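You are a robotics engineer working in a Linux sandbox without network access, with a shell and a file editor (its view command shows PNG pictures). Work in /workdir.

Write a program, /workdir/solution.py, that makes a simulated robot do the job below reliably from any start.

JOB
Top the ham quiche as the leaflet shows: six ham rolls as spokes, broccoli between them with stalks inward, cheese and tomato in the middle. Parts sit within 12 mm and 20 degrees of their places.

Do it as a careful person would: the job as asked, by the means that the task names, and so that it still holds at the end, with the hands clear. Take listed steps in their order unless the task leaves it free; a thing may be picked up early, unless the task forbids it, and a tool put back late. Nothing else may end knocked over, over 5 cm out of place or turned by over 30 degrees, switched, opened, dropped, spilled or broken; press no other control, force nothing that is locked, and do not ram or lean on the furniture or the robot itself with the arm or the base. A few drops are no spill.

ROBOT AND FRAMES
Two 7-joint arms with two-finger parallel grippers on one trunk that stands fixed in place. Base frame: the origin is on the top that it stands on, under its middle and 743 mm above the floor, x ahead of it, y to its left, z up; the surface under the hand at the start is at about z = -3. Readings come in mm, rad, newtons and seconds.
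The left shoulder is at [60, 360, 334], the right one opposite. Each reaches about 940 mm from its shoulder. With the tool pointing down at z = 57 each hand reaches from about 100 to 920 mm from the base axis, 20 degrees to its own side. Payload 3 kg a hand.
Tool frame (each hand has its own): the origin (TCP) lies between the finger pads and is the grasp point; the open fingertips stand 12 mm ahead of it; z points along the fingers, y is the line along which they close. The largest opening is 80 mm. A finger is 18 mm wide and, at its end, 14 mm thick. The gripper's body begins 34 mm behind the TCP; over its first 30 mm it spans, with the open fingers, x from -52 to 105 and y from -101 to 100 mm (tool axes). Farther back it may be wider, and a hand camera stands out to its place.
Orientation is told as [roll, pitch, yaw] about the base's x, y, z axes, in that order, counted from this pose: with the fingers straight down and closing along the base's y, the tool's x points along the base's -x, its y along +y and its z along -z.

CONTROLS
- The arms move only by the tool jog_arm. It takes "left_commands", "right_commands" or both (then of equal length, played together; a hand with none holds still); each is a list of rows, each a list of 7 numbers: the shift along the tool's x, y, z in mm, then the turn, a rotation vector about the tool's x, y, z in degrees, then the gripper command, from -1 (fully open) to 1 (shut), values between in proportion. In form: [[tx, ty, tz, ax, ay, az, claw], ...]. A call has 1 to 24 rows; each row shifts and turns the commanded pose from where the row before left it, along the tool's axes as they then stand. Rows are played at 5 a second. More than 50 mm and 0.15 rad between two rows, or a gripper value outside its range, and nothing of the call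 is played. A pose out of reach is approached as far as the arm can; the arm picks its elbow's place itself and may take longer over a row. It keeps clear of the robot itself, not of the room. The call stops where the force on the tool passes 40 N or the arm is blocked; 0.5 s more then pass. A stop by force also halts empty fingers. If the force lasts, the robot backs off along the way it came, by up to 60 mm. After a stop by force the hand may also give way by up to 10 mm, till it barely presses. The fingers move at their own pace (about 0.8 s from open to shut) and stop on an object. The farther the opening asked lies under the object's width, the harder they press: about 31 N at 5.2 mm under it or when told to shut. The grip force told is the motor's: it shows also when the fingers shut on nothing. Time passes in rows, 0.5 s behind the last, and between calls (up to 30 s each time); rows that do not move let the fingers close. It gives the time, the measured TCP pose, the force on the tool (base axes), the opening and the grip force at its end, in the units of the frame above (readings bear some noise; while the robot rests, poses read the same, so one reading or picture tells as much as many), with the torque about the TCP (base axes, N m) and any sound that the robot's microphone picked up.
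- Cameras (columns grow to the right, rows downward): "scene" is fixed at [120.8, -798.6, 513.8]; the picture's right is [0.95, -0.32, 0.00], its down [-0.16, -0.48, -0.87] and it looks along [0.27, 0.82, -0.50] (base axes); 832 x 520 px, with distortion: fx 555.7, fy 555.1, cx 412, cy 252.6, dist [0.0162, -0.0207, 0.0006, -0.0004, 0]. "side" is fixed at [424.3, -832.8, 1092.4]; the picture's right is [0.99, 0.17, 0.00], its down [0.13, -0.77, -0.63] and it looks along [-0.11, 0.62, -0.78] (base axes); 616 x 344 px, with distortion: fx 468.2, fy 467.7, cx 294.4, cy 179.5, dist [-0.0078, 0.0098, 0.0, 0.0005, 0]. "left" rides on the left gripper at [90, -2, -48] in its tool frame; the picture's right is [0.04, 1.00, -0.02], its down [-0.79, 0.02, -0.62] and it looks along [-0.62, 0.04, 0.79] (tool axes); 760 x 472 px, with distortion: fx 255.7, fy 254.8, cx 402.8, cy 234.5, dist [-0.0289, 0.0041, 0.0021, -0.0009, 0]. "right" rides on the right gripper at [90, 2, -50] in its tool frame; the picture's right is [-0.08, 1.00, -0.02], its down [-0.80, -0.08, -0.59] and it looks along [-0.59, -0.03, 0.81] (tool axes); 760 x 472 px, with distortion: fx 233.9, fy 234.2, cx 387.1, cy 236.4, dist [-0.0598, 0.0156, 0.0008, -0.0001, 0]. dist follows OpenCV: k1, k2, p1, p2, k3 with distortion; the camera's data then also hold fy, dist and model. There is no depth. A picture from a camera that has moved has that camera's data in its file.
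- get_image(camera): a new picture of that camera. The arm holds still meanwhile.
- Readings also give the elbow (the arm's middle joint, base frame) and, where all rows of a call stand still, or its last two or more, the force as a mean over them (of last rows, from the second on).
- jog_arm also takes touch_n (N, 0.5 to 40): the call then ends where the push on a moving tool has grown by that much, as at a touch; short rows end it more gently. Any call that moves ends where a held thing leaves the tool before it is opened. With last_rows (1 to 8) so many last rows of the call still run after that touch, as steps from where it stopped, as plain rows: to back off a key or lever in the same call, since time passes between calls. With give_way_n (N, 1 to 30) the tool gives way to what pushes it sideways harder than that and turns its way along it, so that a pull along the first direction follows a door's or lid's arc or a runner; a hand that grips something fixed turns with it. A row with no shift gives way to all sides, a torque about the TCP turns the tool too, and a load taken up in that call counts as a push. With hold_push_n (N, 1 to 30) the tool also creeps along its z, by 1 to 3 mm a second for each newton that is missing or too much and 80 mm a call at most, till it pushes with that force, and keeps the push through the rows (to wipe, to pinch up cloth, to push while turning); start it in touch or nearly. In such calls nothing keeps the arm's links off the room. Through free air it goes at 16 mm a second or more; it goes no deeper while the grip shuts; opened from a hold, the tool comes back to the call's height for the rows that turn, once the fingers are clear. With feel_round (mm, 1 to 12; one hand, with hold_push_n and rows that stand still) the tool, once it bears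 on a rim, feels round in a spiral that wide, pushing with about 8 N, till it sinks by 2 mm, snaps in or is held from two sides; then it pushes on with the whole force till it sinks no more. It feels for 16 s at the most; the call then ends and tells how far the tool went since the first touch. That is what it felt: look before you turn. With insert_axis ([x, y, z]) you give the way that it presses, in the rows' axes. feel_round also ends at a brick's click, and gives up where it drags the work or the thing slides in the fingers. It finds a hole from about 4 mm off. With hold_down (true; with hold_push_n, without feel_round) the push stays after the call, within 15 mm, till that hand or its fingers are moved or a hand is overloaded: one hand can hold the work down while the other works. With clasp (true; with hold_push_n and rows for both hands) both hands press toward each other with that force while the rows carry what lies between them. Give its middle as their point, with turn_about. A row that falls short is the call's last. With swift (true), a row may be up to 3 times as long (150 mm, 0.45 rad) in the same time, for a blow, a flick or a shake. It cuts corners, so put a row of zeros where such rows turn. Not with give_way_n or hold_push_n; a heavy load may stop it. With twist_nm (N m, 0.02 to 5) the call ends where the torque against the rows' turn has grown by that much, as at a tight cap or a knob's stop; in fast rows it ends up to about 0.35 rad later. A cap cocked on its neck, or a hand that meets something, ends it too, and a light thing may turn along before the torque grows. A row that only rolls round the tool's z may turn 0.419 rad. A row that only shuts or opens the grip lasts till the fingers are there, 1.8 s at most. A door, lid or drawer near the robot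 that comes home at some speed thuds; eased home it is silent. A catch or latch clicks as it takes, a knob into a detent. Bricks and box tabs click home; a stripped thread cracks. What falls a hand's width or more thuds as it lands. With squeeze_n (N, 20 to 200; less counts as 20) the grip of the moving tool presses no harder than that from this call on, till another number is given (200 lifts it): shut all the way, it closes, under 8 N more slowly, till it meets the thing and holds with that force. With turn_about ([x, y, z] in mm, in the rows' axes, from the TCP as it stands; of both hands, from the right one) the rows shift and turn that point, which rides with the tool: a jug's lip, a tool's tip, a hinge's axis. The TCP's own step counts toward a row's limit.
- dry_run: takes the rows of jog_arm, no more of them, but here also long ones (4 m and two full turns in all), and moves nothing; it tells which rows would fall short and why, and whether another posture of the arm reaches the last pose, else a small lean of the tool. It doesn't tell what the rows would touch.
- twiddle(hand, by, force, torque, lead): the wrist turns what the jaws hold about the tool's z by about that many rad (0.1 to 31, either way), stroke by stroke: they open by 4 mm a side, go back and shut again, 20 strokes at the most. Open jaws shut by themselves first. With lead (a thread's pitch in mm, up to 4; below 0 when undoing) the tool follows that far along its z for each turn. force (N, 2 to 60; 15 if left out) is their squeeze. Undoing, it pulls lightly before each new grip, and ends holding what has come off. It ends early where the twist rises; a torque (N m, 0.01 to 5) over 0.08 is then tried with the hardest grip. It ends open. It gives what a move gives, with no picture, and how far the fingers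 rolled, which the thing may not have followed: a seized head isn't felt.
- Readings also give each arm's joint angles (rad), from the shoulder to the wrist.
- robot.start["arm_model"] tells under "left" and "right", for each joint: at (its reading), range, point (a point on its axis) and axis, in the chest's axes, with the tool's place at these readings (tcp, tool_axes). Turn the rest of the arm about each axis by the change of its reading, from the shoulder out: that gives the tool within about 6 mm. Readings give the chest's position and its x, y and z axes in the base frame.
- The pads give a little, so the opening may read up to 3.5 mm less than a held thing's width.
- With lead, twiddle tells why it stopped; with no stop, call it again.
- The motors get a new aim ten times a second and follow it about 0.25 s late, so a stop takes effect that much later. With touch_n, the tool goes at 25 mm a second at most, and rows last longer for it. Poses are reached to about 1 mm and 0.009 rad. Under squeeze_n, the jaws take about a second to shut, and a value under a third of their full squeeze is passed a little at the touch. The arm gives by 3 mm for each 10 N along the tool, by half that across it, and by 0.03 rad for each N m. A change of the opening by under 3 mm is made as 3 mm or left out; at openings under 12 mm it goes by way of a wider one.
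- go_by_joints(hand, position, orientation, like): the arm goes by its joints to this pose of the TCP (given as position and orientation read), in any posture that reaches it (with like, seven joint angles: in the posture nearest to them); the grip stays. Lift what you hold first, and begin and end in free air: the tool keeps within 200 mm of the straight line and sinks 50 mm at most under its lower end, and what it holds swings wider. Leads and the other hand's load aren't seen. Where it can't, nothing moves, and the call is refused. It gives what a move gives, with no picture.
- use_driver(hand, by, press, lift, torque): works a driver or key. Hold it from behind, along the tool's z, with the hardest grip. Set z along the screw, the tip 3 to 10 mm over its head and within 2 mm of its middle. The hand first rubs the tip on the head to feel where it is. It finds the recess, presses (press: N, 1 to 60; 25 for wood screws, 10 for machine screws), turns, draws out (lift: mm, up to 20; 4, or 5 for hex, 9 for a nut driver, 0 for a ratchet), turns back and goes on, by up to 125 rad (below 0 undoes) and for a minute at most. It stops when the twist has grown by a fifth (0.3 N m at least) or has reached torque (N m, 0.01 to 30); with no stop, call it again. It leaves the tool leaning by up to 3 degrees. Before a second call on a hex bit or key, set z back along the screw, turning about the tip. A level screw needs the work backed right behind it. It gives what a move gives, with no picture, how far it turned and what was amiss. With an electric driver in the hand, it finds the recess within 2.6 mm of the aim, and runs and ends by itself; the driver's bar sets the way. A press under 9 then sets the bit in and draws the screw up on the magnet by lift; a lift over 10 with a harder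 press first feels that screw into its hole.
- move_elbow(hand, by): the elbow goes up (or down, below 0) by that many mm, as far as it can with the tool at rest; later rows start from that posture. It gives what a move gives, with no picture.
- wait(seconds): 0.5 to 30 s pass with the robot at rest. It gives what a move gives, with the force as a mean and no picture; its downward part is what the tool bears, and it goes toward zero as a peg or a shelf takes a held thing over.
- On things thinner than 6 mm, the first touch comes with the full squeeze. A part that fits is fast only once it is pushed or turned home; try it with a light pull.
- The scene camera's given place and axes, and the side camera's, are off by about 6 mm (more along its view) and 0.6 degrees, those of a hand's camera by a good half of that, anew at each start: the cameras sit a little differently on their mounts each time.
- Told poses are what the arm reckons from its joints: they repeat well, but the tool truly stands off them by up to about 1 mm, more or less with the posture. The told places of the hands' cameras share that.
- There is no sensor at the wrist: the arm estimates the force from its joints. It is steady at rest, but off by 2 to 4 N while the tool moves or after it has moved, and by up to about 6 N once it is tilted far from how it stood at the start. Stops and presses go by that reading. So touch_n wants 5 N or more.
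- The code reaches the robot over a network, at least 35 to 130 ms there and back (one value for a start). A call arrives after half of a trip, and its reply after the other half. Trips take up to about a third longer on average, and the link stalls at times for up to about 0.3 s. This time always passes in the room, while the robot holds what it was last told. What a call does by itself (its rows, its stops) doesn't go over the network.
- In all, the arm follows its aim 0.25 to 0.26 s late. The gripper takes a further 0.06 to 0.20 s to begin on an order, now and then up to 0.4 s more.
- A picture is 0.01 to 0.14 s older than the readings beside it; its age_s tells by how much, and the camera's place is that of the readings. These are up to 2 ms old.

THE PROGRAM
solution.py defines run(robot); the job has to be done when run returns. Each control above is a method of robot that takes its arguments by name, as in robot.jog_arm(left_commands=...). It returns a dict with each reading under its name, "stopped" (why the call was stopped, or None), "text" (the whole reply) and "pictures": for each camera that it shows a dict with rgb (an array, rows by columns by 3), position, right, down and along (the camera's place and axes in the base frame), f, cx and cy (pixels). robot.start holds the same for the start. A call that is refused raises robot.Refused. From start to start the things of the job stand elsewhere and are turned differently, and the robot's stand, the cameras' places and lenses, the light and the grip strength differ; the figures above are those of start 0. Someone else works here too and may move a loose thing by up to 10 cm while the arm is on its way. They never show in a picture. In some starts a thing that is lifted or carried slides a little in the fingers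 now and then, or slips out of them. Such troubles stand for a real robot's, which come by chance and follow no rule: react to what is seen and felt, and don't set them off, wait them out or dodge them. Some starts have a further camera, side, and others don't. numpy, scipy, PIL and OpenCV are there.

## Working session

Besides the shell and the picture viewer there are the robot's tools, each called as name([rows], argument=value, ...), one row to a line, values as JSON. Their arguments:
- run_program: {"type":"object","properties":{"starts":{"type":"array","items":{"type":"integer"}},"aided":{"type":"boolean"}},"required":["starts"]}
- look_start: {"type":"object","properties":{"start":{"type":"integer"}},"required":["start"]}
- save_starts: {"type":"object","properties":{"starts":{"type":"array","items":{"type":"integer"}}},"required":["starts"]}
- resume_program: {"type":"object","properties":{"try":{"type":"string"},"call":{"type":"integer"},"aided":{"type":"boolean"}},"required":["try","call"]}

Start 0 reads:
clock: 0.0
left_position: [539.1, 247.2, 300.1]
left_orientation: [0.0, 0.0, 0.001]
left_wrist_force: [0.0, 0.0, 0.0]
left_torque: [0.0, 0.0, 0.0]
left_grip_width: 79.9
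left_grip_force: 0.1
left_joint angles: [0.138, -0.127, 0.091, 2.304, 0.014, 0.965, 0.22]
left_elbow: [100.0, 346.9, 658.1]
right_position: [560.1, -242.1, 339.9]
right_orientation: [0.0, 0.0, 0.0]
right_wrist_force: [0.0, 0.0, 0.0]
right_torque: [0.0, 0.0, 0.0]
right_grip_width: 79.9
right_grip_force: 0.0
right_joint angles: [0.15, -0.106, 0.079, 2.171, 0.009, 1.075, 0.225]
right_elbow: [106.9, -346.0, 656.8]
chest position: [-0.1, -0.0, 333.9]
chest axes: [[1.0, -0.0002, 0.0], [0.0002, 1.0, 0.0], [0.0, 0.0, 1.0]]
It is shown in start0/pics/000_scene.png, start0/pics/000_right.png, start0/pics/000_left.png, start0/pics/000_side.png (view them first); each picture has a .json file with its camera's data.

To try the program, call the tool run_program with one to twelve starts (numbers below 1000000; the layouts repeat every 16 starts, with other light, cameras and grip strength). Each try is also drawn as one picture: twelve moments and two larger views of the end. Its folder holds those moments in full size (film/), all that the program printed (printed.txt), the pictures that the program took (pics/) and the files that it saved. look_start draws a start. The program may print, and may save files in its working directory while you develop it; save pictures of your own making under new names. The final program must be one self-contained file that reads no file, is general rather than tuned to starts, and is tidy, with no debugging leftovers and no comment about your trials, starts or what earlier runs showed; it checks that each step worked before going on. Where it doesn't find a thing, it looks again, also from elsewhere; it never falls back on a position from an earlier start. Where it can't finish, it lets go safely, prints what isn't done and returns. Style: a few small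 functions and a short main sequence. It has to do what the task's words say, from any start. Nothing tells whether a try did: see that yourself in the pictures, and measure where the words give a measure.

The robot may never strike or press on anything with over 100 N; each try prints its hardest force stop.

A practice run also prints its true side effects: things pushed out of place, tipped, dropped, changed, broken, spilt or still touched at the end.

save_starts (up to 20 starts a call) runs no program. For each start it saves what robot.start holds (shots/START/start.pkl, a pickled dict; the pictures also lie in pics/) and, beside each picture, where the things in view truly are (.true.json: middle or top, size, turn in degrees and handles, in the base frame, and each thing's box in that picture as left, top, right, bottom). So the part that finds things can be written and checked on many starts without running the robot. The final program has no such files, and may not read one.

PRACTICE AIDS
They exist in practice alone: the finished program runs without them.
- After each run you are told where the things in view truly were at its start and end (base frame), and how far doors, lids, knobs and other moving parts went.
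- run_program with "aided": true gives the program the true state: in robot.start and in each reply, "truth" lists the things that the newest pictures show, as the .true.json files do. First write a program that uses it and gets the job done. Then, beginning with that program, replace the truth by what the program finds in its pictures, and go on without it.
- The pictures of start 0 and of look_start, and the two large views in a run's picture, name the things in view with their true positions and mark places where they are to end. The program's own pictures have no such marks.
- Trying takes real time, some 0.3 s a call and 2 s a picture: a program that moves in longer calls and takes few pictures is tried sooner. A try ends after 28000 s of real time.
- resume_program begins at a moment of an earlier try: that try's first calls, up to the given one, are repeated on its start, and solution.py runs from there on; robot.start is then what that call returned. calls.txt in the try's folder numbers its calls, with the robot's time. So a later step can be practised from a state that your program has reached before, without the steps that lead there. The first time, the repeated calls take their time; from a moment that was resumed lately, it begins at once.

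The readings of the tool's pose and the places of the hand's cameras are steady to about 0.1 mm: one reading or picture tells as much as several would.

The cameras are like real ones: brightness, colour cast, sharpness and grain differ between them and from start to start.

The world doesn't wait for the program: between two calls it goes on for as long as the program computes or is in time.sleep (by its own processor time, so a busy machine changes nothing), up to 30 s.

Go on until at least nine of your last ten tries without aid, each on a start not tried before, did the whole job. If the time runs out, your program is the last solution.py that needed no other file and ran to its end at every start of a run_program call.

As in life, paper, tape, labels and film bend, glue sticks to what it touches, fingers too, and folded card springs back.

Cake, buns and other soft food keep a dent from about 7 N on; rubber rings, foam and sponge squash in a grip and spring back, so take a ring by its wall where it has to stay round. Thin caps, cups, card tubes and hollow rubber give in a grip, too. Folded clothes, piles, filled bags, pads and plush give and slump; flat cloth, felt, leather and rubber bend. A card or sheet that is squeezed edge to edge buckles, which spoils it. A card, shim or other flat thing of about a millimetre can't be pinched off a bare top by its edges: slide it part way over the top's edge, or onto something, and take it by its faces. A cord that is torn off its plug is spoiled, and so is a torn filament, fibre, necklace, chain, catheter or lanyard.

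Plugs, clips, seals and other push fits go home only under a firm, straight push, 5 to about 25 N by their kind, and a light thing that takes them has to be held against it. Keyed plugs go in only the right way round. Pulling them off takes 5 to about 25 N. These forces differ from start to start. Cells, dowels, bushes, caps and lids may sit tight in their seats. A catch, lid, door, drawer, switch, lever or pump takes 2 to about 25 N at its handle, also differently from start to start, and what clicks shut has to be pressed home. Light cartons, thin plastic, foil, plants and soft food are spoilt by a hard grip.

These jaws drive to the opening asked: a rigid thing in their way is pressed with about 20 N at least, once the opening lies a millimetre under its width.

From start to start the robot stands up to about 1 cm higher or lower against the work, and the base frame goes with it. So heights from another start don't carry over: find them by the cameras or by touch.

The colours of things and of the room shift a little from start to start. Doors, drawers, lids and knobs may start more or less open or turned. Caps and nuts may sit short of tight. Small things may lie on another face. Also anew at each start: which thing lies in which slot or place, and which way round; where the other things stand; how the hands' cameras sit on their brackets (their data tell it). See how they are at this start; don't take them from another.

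```bash
cd /workdir; ls -laR . | head -50; cat start0/pics/*.json; nproc; python3 -V
```

```text
.:
total 16
drwxr-xr-x  4 agent agent 4096 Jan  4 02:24 .
drwxr-xr-x 22 root  root  4096 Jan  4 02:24 ..
drwxr-xr-x  2 agent agent 4096 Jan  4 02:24 pics
drwxr-xr-x  3 agent agent 4096 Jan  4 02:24 start0

./pics:
total 8
drwxr-xr-x 2 agent agent 4096 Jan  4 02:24 .
drwxr-xr-x 4 agent agent 4096 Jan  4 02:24 ..

./start0:
total 12
drwxr-xr-x 3 agent agent 4096 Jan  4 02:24 .
drwxr-xr-x 4 agent agent 4096 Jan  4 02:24 ..
drwxr-xr-x 2 agent agent 4096 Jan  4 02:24 pics

./start0/pics:
total 1980
drwxr-xr-x 2 agent agent   4096 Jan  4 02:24 .
drwxr-xr-x 3 agent agent   4096 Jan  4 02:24 ..
-rw-r--r-- 1 agent agent    272 Jan  1  1970 000_left.json
-rw-r--r-- 1 agent agent 492692 Jan  1  1970 000_left.png
-rw-r--r-- 1 agent agent    274 Jan  1  1970 000_right.json
-rw-r--r-- 1 agent agent 550155 Jan  1  1970 000_right.png
-rw-r--r-- 1 agent agent    274 Jan  1  1970 000_scene.json
-rw-r--r-- 1 agent agent 623468 Jan  1  1970 000_scene.png
-rw-r--r-- 1 agent agent    270 Jan  1  1970 000_side.json
-rw-r--r-- 1 agent agent 323920 Jan  1  1970 000_side.png
{"position": [450.4, 244.5, 348.6], "right": [-0.036, 0.9991, 0.0186], "down": [0.7877, 0.017, 0.6157], "along": [0.6149, 0.0369, -0.7878], "f": 255.7, "cx": 402.8, "cy": 234.5, "fy": 254.8, "dist": [-0.0289, 0.0041, 0.0021, -0.0009, 0], "model": "radial", "age_s": 0.017}{"position": [469.1, -239.3, 390.1], "right": [0.0818, 0.9965, 0.0193], "down": [0.8021, -0.0773, 0.5921], "along": [0.5916, -0.033, -0.8056], "f": 233.9, "cx": 387.1, "cy": 236.4, "fy": 234.2, "dist": [-0.0598, 0.0156, 0.0008, -0.0001, 0], "model": "radial", "age_s": 0.02}{"position": [120.8, -798.6, 513.8], "right": [0.9484, -0.3171, 0.0], "down": [-0.159, -0.4756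, -0.8652], "along": [0.2743, 0.8205, -0.5015], "f": 555.7, "cx": 412.0, "cy": 252.6, "fy": 555.1, "dist": [0.0162, -0.0207, 0.0006, -0.0004, 0], "model": "radial", "age_s": 0.027}{"position": [424.3, -832.8, 1092.4], "right": [0.9854, 0.1702, 0.0], "down": [0.1326, -0.7676, -0.6271], "along": [-0.1067, 0.618, -0.7789], "f": 468.2, "cx": 294.4, "cy": 179.5, "fy": 467.7, "dist": [-0.0078, 0.0098, 0.0, 0.0005, 0], "model": "radial", "age_s": 0.029}2
Python 3.13.15
```

View /workdir/start0/pics/000_scene.png

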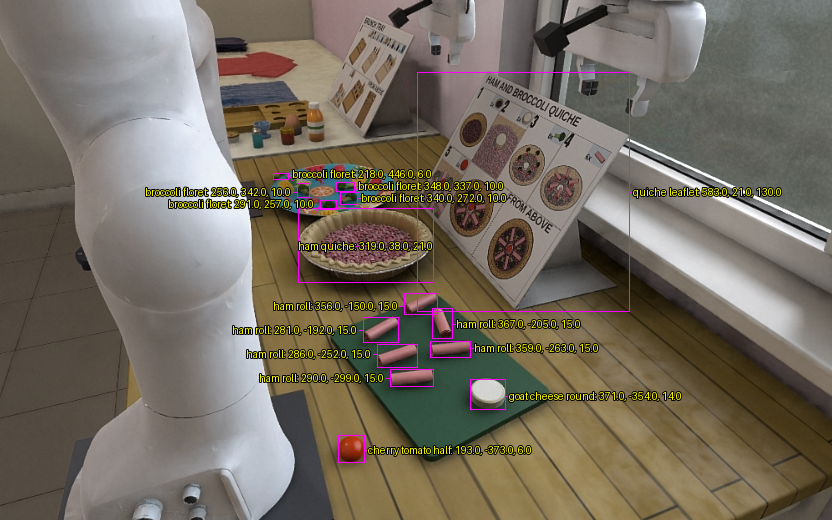

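View /workdir/start0/pics/000_right.png

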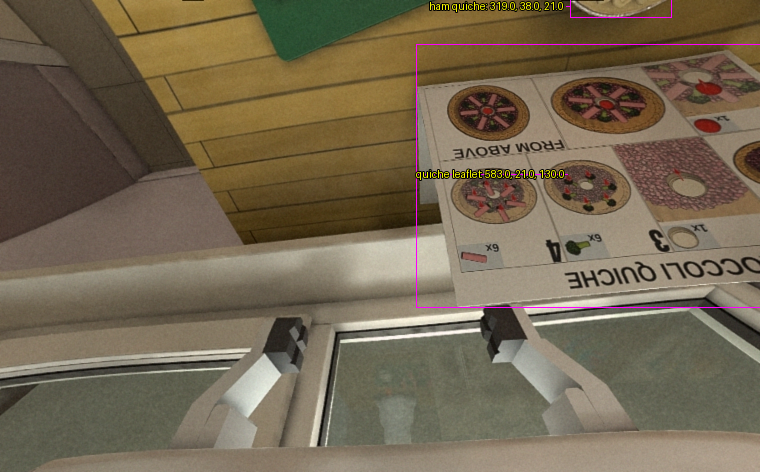

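View /workdir/start0/pics/000_left.png

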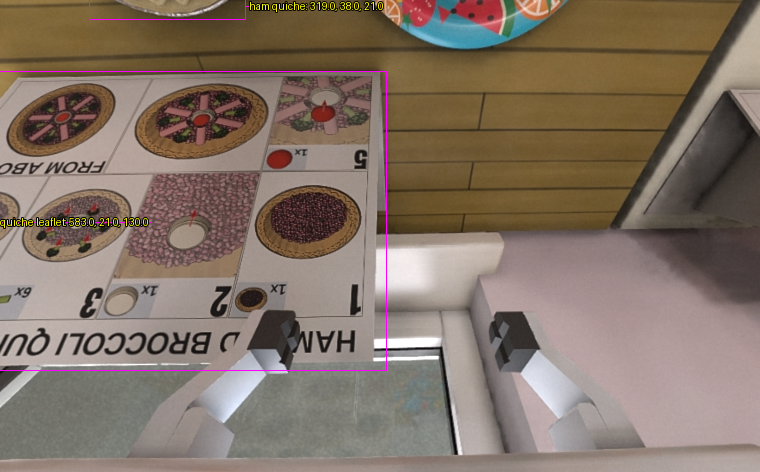

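View /workdir/start0/pics/000_side.png

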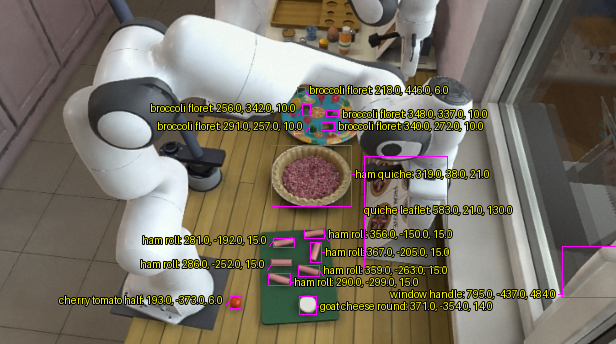

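save_starts(starts=[0,1,2,3,4,5,6,7,8,9,10,11,12,13,14,15])

```text
shots/0: start.pkl, pics/000_scene.true.json, pics/000_right.true.json, pics/000_left.true.json, pics/000_side.true.json
shots/1: start.pkl, pics/000_scene.true.json, pics/000_right.true.json, pics/000_left.true.json, pics/000_side.true.json
shots/2: start.pkl, pics/000_scene.true.json, pics/000_right.true.json, pics/000_left.true.json, pics/000_side.true.json
shots/3: start.pkl, pics/000_scene.true.json, pics/000_right.true.json, pics/000_left.true.json, pics/000_side.true.json
shots/4: start.pkl, pics/000_scene.true.json, pics/000_right.true.json, pics/000_left.true.json, pics/000_side.true.json
shots/5: start.pkl, pics/000_scene.true.json, pics/000_right.true.json, pics/000_left.true.json, pics/000_side.true.json
shots/6: start.pkl, pics/000_scene.true.json, pics/000_right.true.json, pics/000_left.true.json, pics/000_side.true.json
shots/7: start.pkl, pics/000_scene.true.json, pics/000_right.true.json, pics/000_left.true.json, pics/000_side.true.json
shots/8: start.pkl, pics/000_scene.true.json, pics/000_right.true.json, pics/000_left.true.json, pics/000_side.true.json
shots/9: start.pkl, pics/000_scene.true.json, pics/000_right.true.json, pics/000_left.true.json, pics/000_side.true.json
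shots/10: start.pkl, pics/000_scene.true.json, pics/000_right.true.json, pics/000_left.true.json, pics/000_side.true.json
shots/11: start.pkl, pics/000_scene.true.json, pics/000_right.true.json, pics/000_left.true.json, pics/000_side.true.json
shots/12: start.pkl, pics/000_scene.true.json, pics/000_right.true.json, pics/000_left.true.json, pics/000_side.true.json
shots/13: start.pkl, pics/000_scene.true.json, pics/000_right.true.json, pics/000_left.true.json, pics/000_side.true.json
shots/14: start.pkl, pics/000_scene.true.json, pics/000_right.true.json, pics/000_left.true.json, pics/000_side.true.json
shots/15: start.pkl, pics/000_scene.true.json, pics/000_right.true.json, pics/000_left.true.json, pics/000_side.true.json
```

```bash
cd /workdir; ls -R shots/0; cat shots/0/pics/000_scene.true.json; echo; cat shots/0/pics/000_side.true.json; python3 -c "
import pickle
d=pickle.load(open('shots/0/start.pkl','rb'))
for k,v in d.items():
    if k!='pictures': print(k,':',v)
for k,v in d['pictures'].items(): print(k,{a:(b if a!='rgb' else b.shape) for a,b in v.items()})
"; pip list 2>/dev/null
```

```text
shots/0:
pics
start.pkl

shots/0/pics:
000_left.json
000_left.png
000_left.true.json
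000_right.json
000_right.png
000_right.true.json
000_scene.json
000_scene.png
000_scene.true.json
000_side.json
000_side.png
000_side.true.json
{"time_s": 0.0, "things": [{"name": "ham quiche", "centre": [319.0, 38.0, 21.0], "size": [234.0, 234.0, 47.0], "yaw": -94.0, "tilt": 0, "foot_top_z": [-3.0, 44.0], "box": [298, 208, 433, 282]}, {"name": "broccoli floret", "centre": [218.0, 446.0, 6.0], "size": [39.0, 28.0, 17.0], "yaw": -37.0, "tilt": 0, "foot_top_z": [-3.0, 14.0], "box": [273, 173, 288, 179]}, {"name": "broccoli floret", "centre": [256.0, 342.0, 10.0], "size": [39.0, 28.0, 17.0], "yaw": 97.0, "tilt": 0, "foot_top_z": [1.0, 18.0], "box": [297, 183, 309, 197]}, {"name": "broccoli floret", "centre": [291.0, 257.0, 10.0], "size": [39.0, 28.0, 17.0], "yaw": -69.0, "tilt": 0, "foot_top_z": [1.0, 18.0], "box": [320, 200, 336, 209]}, {"name": "broccoli floret", "centre": [348.0, 337.0, 10.0], "size": [39.0, 28.0, 17.0], "yaw": 173.0, "tilt": 0, "foot_top_z": [1.0, 18.0], "box": [336, 182, 354, 191]}, {"name": "broccoli floret", "centre": [340.0, 272.0, 10.0], "size": [39.0, 28.0, 17.0], "yaw": 31.0, "tilt": 0, "foot_top_z": [1.0, 18.0], "box": [340, 192, 357, 204]}, {"name": "ham roll", "centre": [281.0, -192.0, 15.0], "size": [52.0, 19.0, 16.0], "yaw": -155.0, "tilt": 0, "foot_top_z": [7.0, 23.0], "box": [363, 317, 398, 342]}, {"name": "ham roll", "centre": [286.0, -252.0, 15.0], "size": [52.0, 19.0, 16.0], "yaw": -172.0, "tilt": 0, "foot_top_z": [7.0, 23.0], "box": [377, 344, 417, 367]}, {"name": "ham roll", "centre": [290.0, -299.0, 15.0], "size": [52.0, 19.0, 16.0], "yaw": 171.0, "tilt": 0, "foot_top_z": [7.0, 23.0], "box": [390, 369, 433, 386]}, {"name": "ham roll", "centre": [356.0, -150.0, 15.0], "size": [52.0, 19.0, 16.0], "yaw": -159.0, "tilt": 0, "foot_top_z":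 [7.0, 23.0], "box": [404, 293, 437, 314]}, {"name": "ham roll", "centre": [367.0, -205.0, 15.0], "size": [52.0, 19.0, 16.0], "yaw": 83.0, "tilt": 0, "foot_top_z": [7.0, 23.0], "box": [432, 308, 452, 338]}, {"name": "ham roll", "centre": [359.0, -263.0, 15.0], "size": [52.0, 19.0, 16.0], "yaw": 172.0, "tilt": 0, "foot_top_z": [7.0, 23.0], "box": [430, 341, 470, 357]}, {"name": "goat cheese round", "centre": [371.0, -354.0, 14.0], "size": [42.0, 42.0, 13.0], "yaw": -142.0, "tilt": 0, "foot_top_z": [7.0, 20.0], "box": [470, 379, 505, 409]}, {"name": "cherry tomato half", "centre": [193.0, -373.0, 6.0], "size": [30.0, 29.0, 17.0], "yaw": -118.0, "tilt": 0, "foot_top_z": [-3.0, 14.0], "box": [338, 435, 364, 462]}, {"name": "quiche leaflet", "centre": [583.0, 21.0, 130.0], "size": [420.0, 193.0, 265.0], "yaw": -88.0, "tilt": 0, "foot_top_z": [-3.0, 263.0], "box": [417, 72, 629, 311]}, {"name": "window handle", "centre": [795.0, -437.0, 484.0], "handles": [[787.0, -437.0, 445.0]], "moves": "turns", "axis": [-1.0, -0.05, 0.0], "pivot": [829.0, -435.0, 525.0], "now": 0.0, "shut_open": [0.0, 90.0]}]}
{"time_s": 0.0, "things": [{"name": "ham quiche", "centre": [319.0, 38.0, 21.0], "size": [234.0, 234.0, 47.0], "yaw": -94.0, "tilt": 0, "foot_top_z": [-3.0, 44.0], "box": [271, 145, 351, 206]}, {"name": "broccoli floret", "centre": [218.0, 446.0, 6.0], "size": [39.0, 28.0, 17.0], "yaw": -37.0, "tilt": 0, "foot_top_z": [-3.0, 14.0], "box": [297, 87, 305, 93]}, {"name": "broccoli floret", "centre": [256.0, 342.0, 10.0], "size": [39.0, 28.0, 17.0], "yaw": 97.0, "tilt": 0, "foot_top_z": [1.0, 18.0], "box": [302, 104, 310, 115]}, {"name": "broccoli floret", "centre": [291.0, 257.0, 10.0], "size": [39.0, 28.0, 17.0], "yaw": -69.0, "tilt": 0, "foot_top_z": [1.0, 18.0], "box": [309, 123, 317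, 133]}, {"name": "broccoli floret", "centre": [348.0, 337.0, 10.0], "size": [39.0, 28.0, 17.0], "yaw": 173.0, "tilt": 0, "foot_top_z": [1.0, 18.0], "box": [326, 110, 338, 116]}, {"name": "broccoli floret", "centre": [340.0, 272.0, 10.0], "size": [39.0, 28.0, 17.0], "yaw": 31.0, "tilt": 0, "foot_top_z": [1.0, 18.0], "box": [321, 122, 334, 130]}, {"name": "ham roll", "centre": [281.0, -192.0, 15.0], "size": [52.0, 19.0, 16.0], "yaw": -155.0, "tilt": 0, "foot_top_z": [7.0, 23.0], "box": [273, 238, 294, 247]}, {"name": "ham roll", "centre": [286.0, -252.0, 15.0], "size": [52.0, 19.0, 16.0], "yaw": -172.0, "tilt": 0, "foot_top_z": [7.0, 23.0], "box": [271, 259, 291, 265]}, {"name": "ham roll", "centre": [290.0, -299.0, 15.0], "size": [52.0, 19.0, 16.0], "yaw": 171.0, "tilt": 0, "foot_top_z": [7.0, 23.0], "box": [268, 273, 290, 285]}, {"name": "ham roll", "centre": [356.0, -150.0, 15.0], "size": [52.0, 19.0, 16.0], "yaw": -159.0, "tilt": 0, "foot_top_z": [7.0, 23.0], "box": [304, 229, 324, 238]}, {"name": "ham roll", "centre": [367.0, -205.0, 15.0], "size": [52.0, 19.0, 16.0], "yaw": 83.0, "tilt": 0, "foot_top_z": [7.0, 23.0], "box": [310, 242, 321, 262]}, {"name": "ham roll", "centre": [359.0, -263.0, 15.0], "size": [52.0, 19.0, 16.0], "yaw": 172.0, "tilt": 0, "foot_top_z": [7.0, 23.0], "box": [298, 265, 319, 276]}, {"name": "goat cheese round", "centre": [371.0, -354.0, 14.0], "size": [42.0, 42.0, 13.0], "yaw": -142.0, "tilt": 0, "foot_top_z": [7.0, 20.0], "box": [299, 296, 316, 314]}, {"name": "cherry tomato half", "centre": [193.0, -373.0, 6.0], "size": [30.0, 29.0, 17.0], "yaw": -118.0, "tilt": 0, "foot_top_z": [-3.0, 14.0], "box": [229, 296, 241, 308]}, {"name": "quiche leaflet", "centre": [583.0, 21.0, 130.0], "size": [420.0, 193.0, 265.0], "yaw": -88.0, "tilt": 0, "foot_top_z":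 [-3.0, 263.0], "box": [364, 156, 447, 267]}, {"name": "window handle", "centre": [795.0, -437.0, 484.0], "handles": [[787.0, -437.0, 445.0]], "moves": "turns", "axis": [-1.0, -0.05, 0.0], "pivot": [829.0, -435.0, 525.0], "now": 0.0, "shut_open": [0.0, 90.0], "box": [562, 246, 618, 297]}]}stopped : None
text : clock: 0.0
left_position: [539.1, 247.2, 300.1]
left_orientation: [0.0, 0.0, 0.001]
left_wrist_force: [0.0, 0.0, 0.0]
left_torque: [0.0, 0.0, 0.0]
left_grip_width: 79.9
left_grip_force: 0.1
left_joint angles: [0.138, -0.127, 0.091, 2.304, 0.014, 0.965, 0.22]
left_elbow: [100.0, 346.9, 658.1]
right_position: [560.1, -242.1, 339.9]
right_orientation: [0.0, 0.0, 0.0]
right_wrist_force: [0.0, 0.0, 0.0]
right_torque: [0.0, 0.0, 0.0]
right_grip_width: 79.9
right_grip_force: 0.0
right_joint angles: [0.15, -0.106, 0.079, 2.171, 0.009, 1.075, 0.225]
right_elbow: [106.9, -346.0, 656.8]
chest position: [-0.1, -0.0, 333.9]
chest axes: [[1.0, -0.0002, 0.0], [0.0002, 1.0, 0.0], [0.0, 0.0, 1.0]]
clock : 0.0
left_position : [539.1, 247.2, 300.1]
left_orientation : [0.0, 0.0, 0.001]
left_wrist_force : [0.0, 0.0, 0.0]
left_torque : [0.0, 0.0, 0.0]
left_grip_width : 79.9
left_grip_force : 0.1
left_joint angles : [0.138, -0.127, 0.091, 2.304, 0.014, 0.965, 0.22]
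left_elbow : [100.0, 346.9, 658.1]
right_position : [560.1, -242.1, 339.9]
right_orientation : [0.0, 0.0, 0.0]
right_wrist_force : [0.0, 0.0, 0.0]
right_torque : [0.0, 0.0, 0.0]
right_grip_width : 79.9
right_grip_force : 0.0
right_joint angles : [0.15, -0.106, 0.079, 2.171, 0.009, 1.075, 0.225]
right_elbow : [106.9, -346.0, 656.8]
chest position : [-0.1, -0.0, 333.9]
chest axes : [[1.0, -0.0002, 0.0], [0.0002, 1.0, 0.0], [0.0, 0.0, 1.0]]
arm_model : {'left': {'at': [0.13858, -0.12793, 0.09111, 2.30401, 0.01414, 0.96534, 0.22061], 'range': [[-2.86234, 2.86234], [-1.72788, 1.72788], [-2.86234, 2.86234], [0.10472, 3.03687], [-2.86234, 2.86234], [-0.57596, 3.12414], [-3.64774, 2.07694]], 'point': [[60.0, 360.0, 0.0], [60.0, 360.0, 0.0], [20.1, 365.6, 313.5], [99.7, 346.9, 323.9], [453.3, 266.3, 173.1], [453.3, 266.3, 173.1], [539.1, 247.0, 66.1]], 'axis': [[0.0, 0.0, -1.0], [0.1381, 0.9904, 0.0], [0.1264, -0.0176, -0.9918], [0.2269, 0.9739, 0.0116], [-0.8021, 0.1801, 0.5694], [0.219, 0.9757, 0.0], [0.0004, 0.0, 1.0]], 'slides': [False, False, False, False, False, False, False], 'tcp': [539.1, 247.1, -33.9], 'tool_axes': [[-1.0, 0.0001, 0.0004], [0.0001, 1.0, 0.0], [-0.0004, 0.0, -1.0]]}, 'right': {'at': [0.15097, -0.10559, 0.07871, 2.17189, 0.00925, 1.07477, 0.22515], 'range': [[-2.86234, 2.86234], [-1.72788, 1.72788], [-2.86234, 2.86234], [0.10472, 3.03687], [-2.86234, 2.86234], [-0.57596, 3.12414], [-3.64774, 2.07694]], 'point': [[60.0, -360.0, 0.0], [60.0, -360.0, 0.0], [27.1, -365.0, 314.3], [106.9, -346.3, 322.9], [474.3, -261.5, 212.9], [474.3, -261.5, 212.9], [560.1, -241.9, 105.9]], 'axis': [[0.0, 0.0, 1.0], [-0.1504, 0.9886, 0.0], [-0.1042, -0.0159, 0.9944], [-0.2273, 0.9738, -0.0083], [0.8575, 0.1961, -0.4757], [-0.223, 0.9748, -0.0002], [0.0004, -0.0001, -1.0]], 'slides':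 [False, False, False, False, False, False, False], 'tcp': [560.2, -241.9, 5.9], 'tool_axes': [[-1.0, 0.0003, -0.0004], [0.0003, 1.0, -0.0001], [0.0004, -0.0001, -1.0]]}}
scene {'position': array([ 120.8, -798.6,  513.8]), 'right': array([ 0.9484, -0.3171,  0.    ]), 'down': array([-0.159 , -0.4756, -0.8652]), 'along': array([ 0.2743,  0.8205, -0.5015]), 'f': 555.7, 'cx': 412.0, 'cy': 252.6, 'fy': 555.1, 'dist': array([ 0.0162, -0.0207,  0.0006, -0.0004,  0.    ]), 'model': 'radial', 'age_s': 0.027, 'rgb': (520, 832, 3)}
right {'position': array([ 469.1, -239.3,  390.1]), 'right': array([0.0818, 0.9965, 0.0193]), 'down': array([ 0.8021, -0.0773,  0.5921]), 'along': array([ 0.5916, -0.033 , -0.8056]), 'f': 233.9, 'cx': 387.1, 'cy': 236.4, 'fy': 234.2, 'dist': array([-0.0598,  0.0156,  0.0008, -0.0001,  0.    ]), 'model': 'radial', 'age_s': 0.02, 'rgb': (472, 760, 3)}
left {'position': array([450.4, 244.5, 348.6]), 'right': array([-0.036 ,  0.9991,  0.0186]), 'down': array([0.7877, 0.017 , 0.6157]), 'along': array([ 0.6149,  0.0369, -0.7878]), 'f': 255.7, 'cx': 402.8, 'cy': 234.5, 'fy': 254.8, 'dist': array([-0.0289,  0.0041,  0.0021, -0.0009,  0.    ]), 'model': 'radial', 'age_s': 0.017, 'rgb': (472, 760, 3)}
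side {'position': array([ 424.3, -832.8, 1092.4]), 'right': array([0.9854, 0.1702, 0.    ]), 'down': array([ 0.1326, -0.7676, -0.6271]), 'along': array([-0.1067,  0.618 , -0.7789]), 'f': 468.2, 'cx': 294.4, 'cy': 179.5, 'fy': 467.7, 'dist': array([-0.0078,  0.0098,  0.    ,  0.0005,  0.    ]), 'model': 'radial', 'age_s': 0.029, 'rgb': (344, 616, 3)}
```

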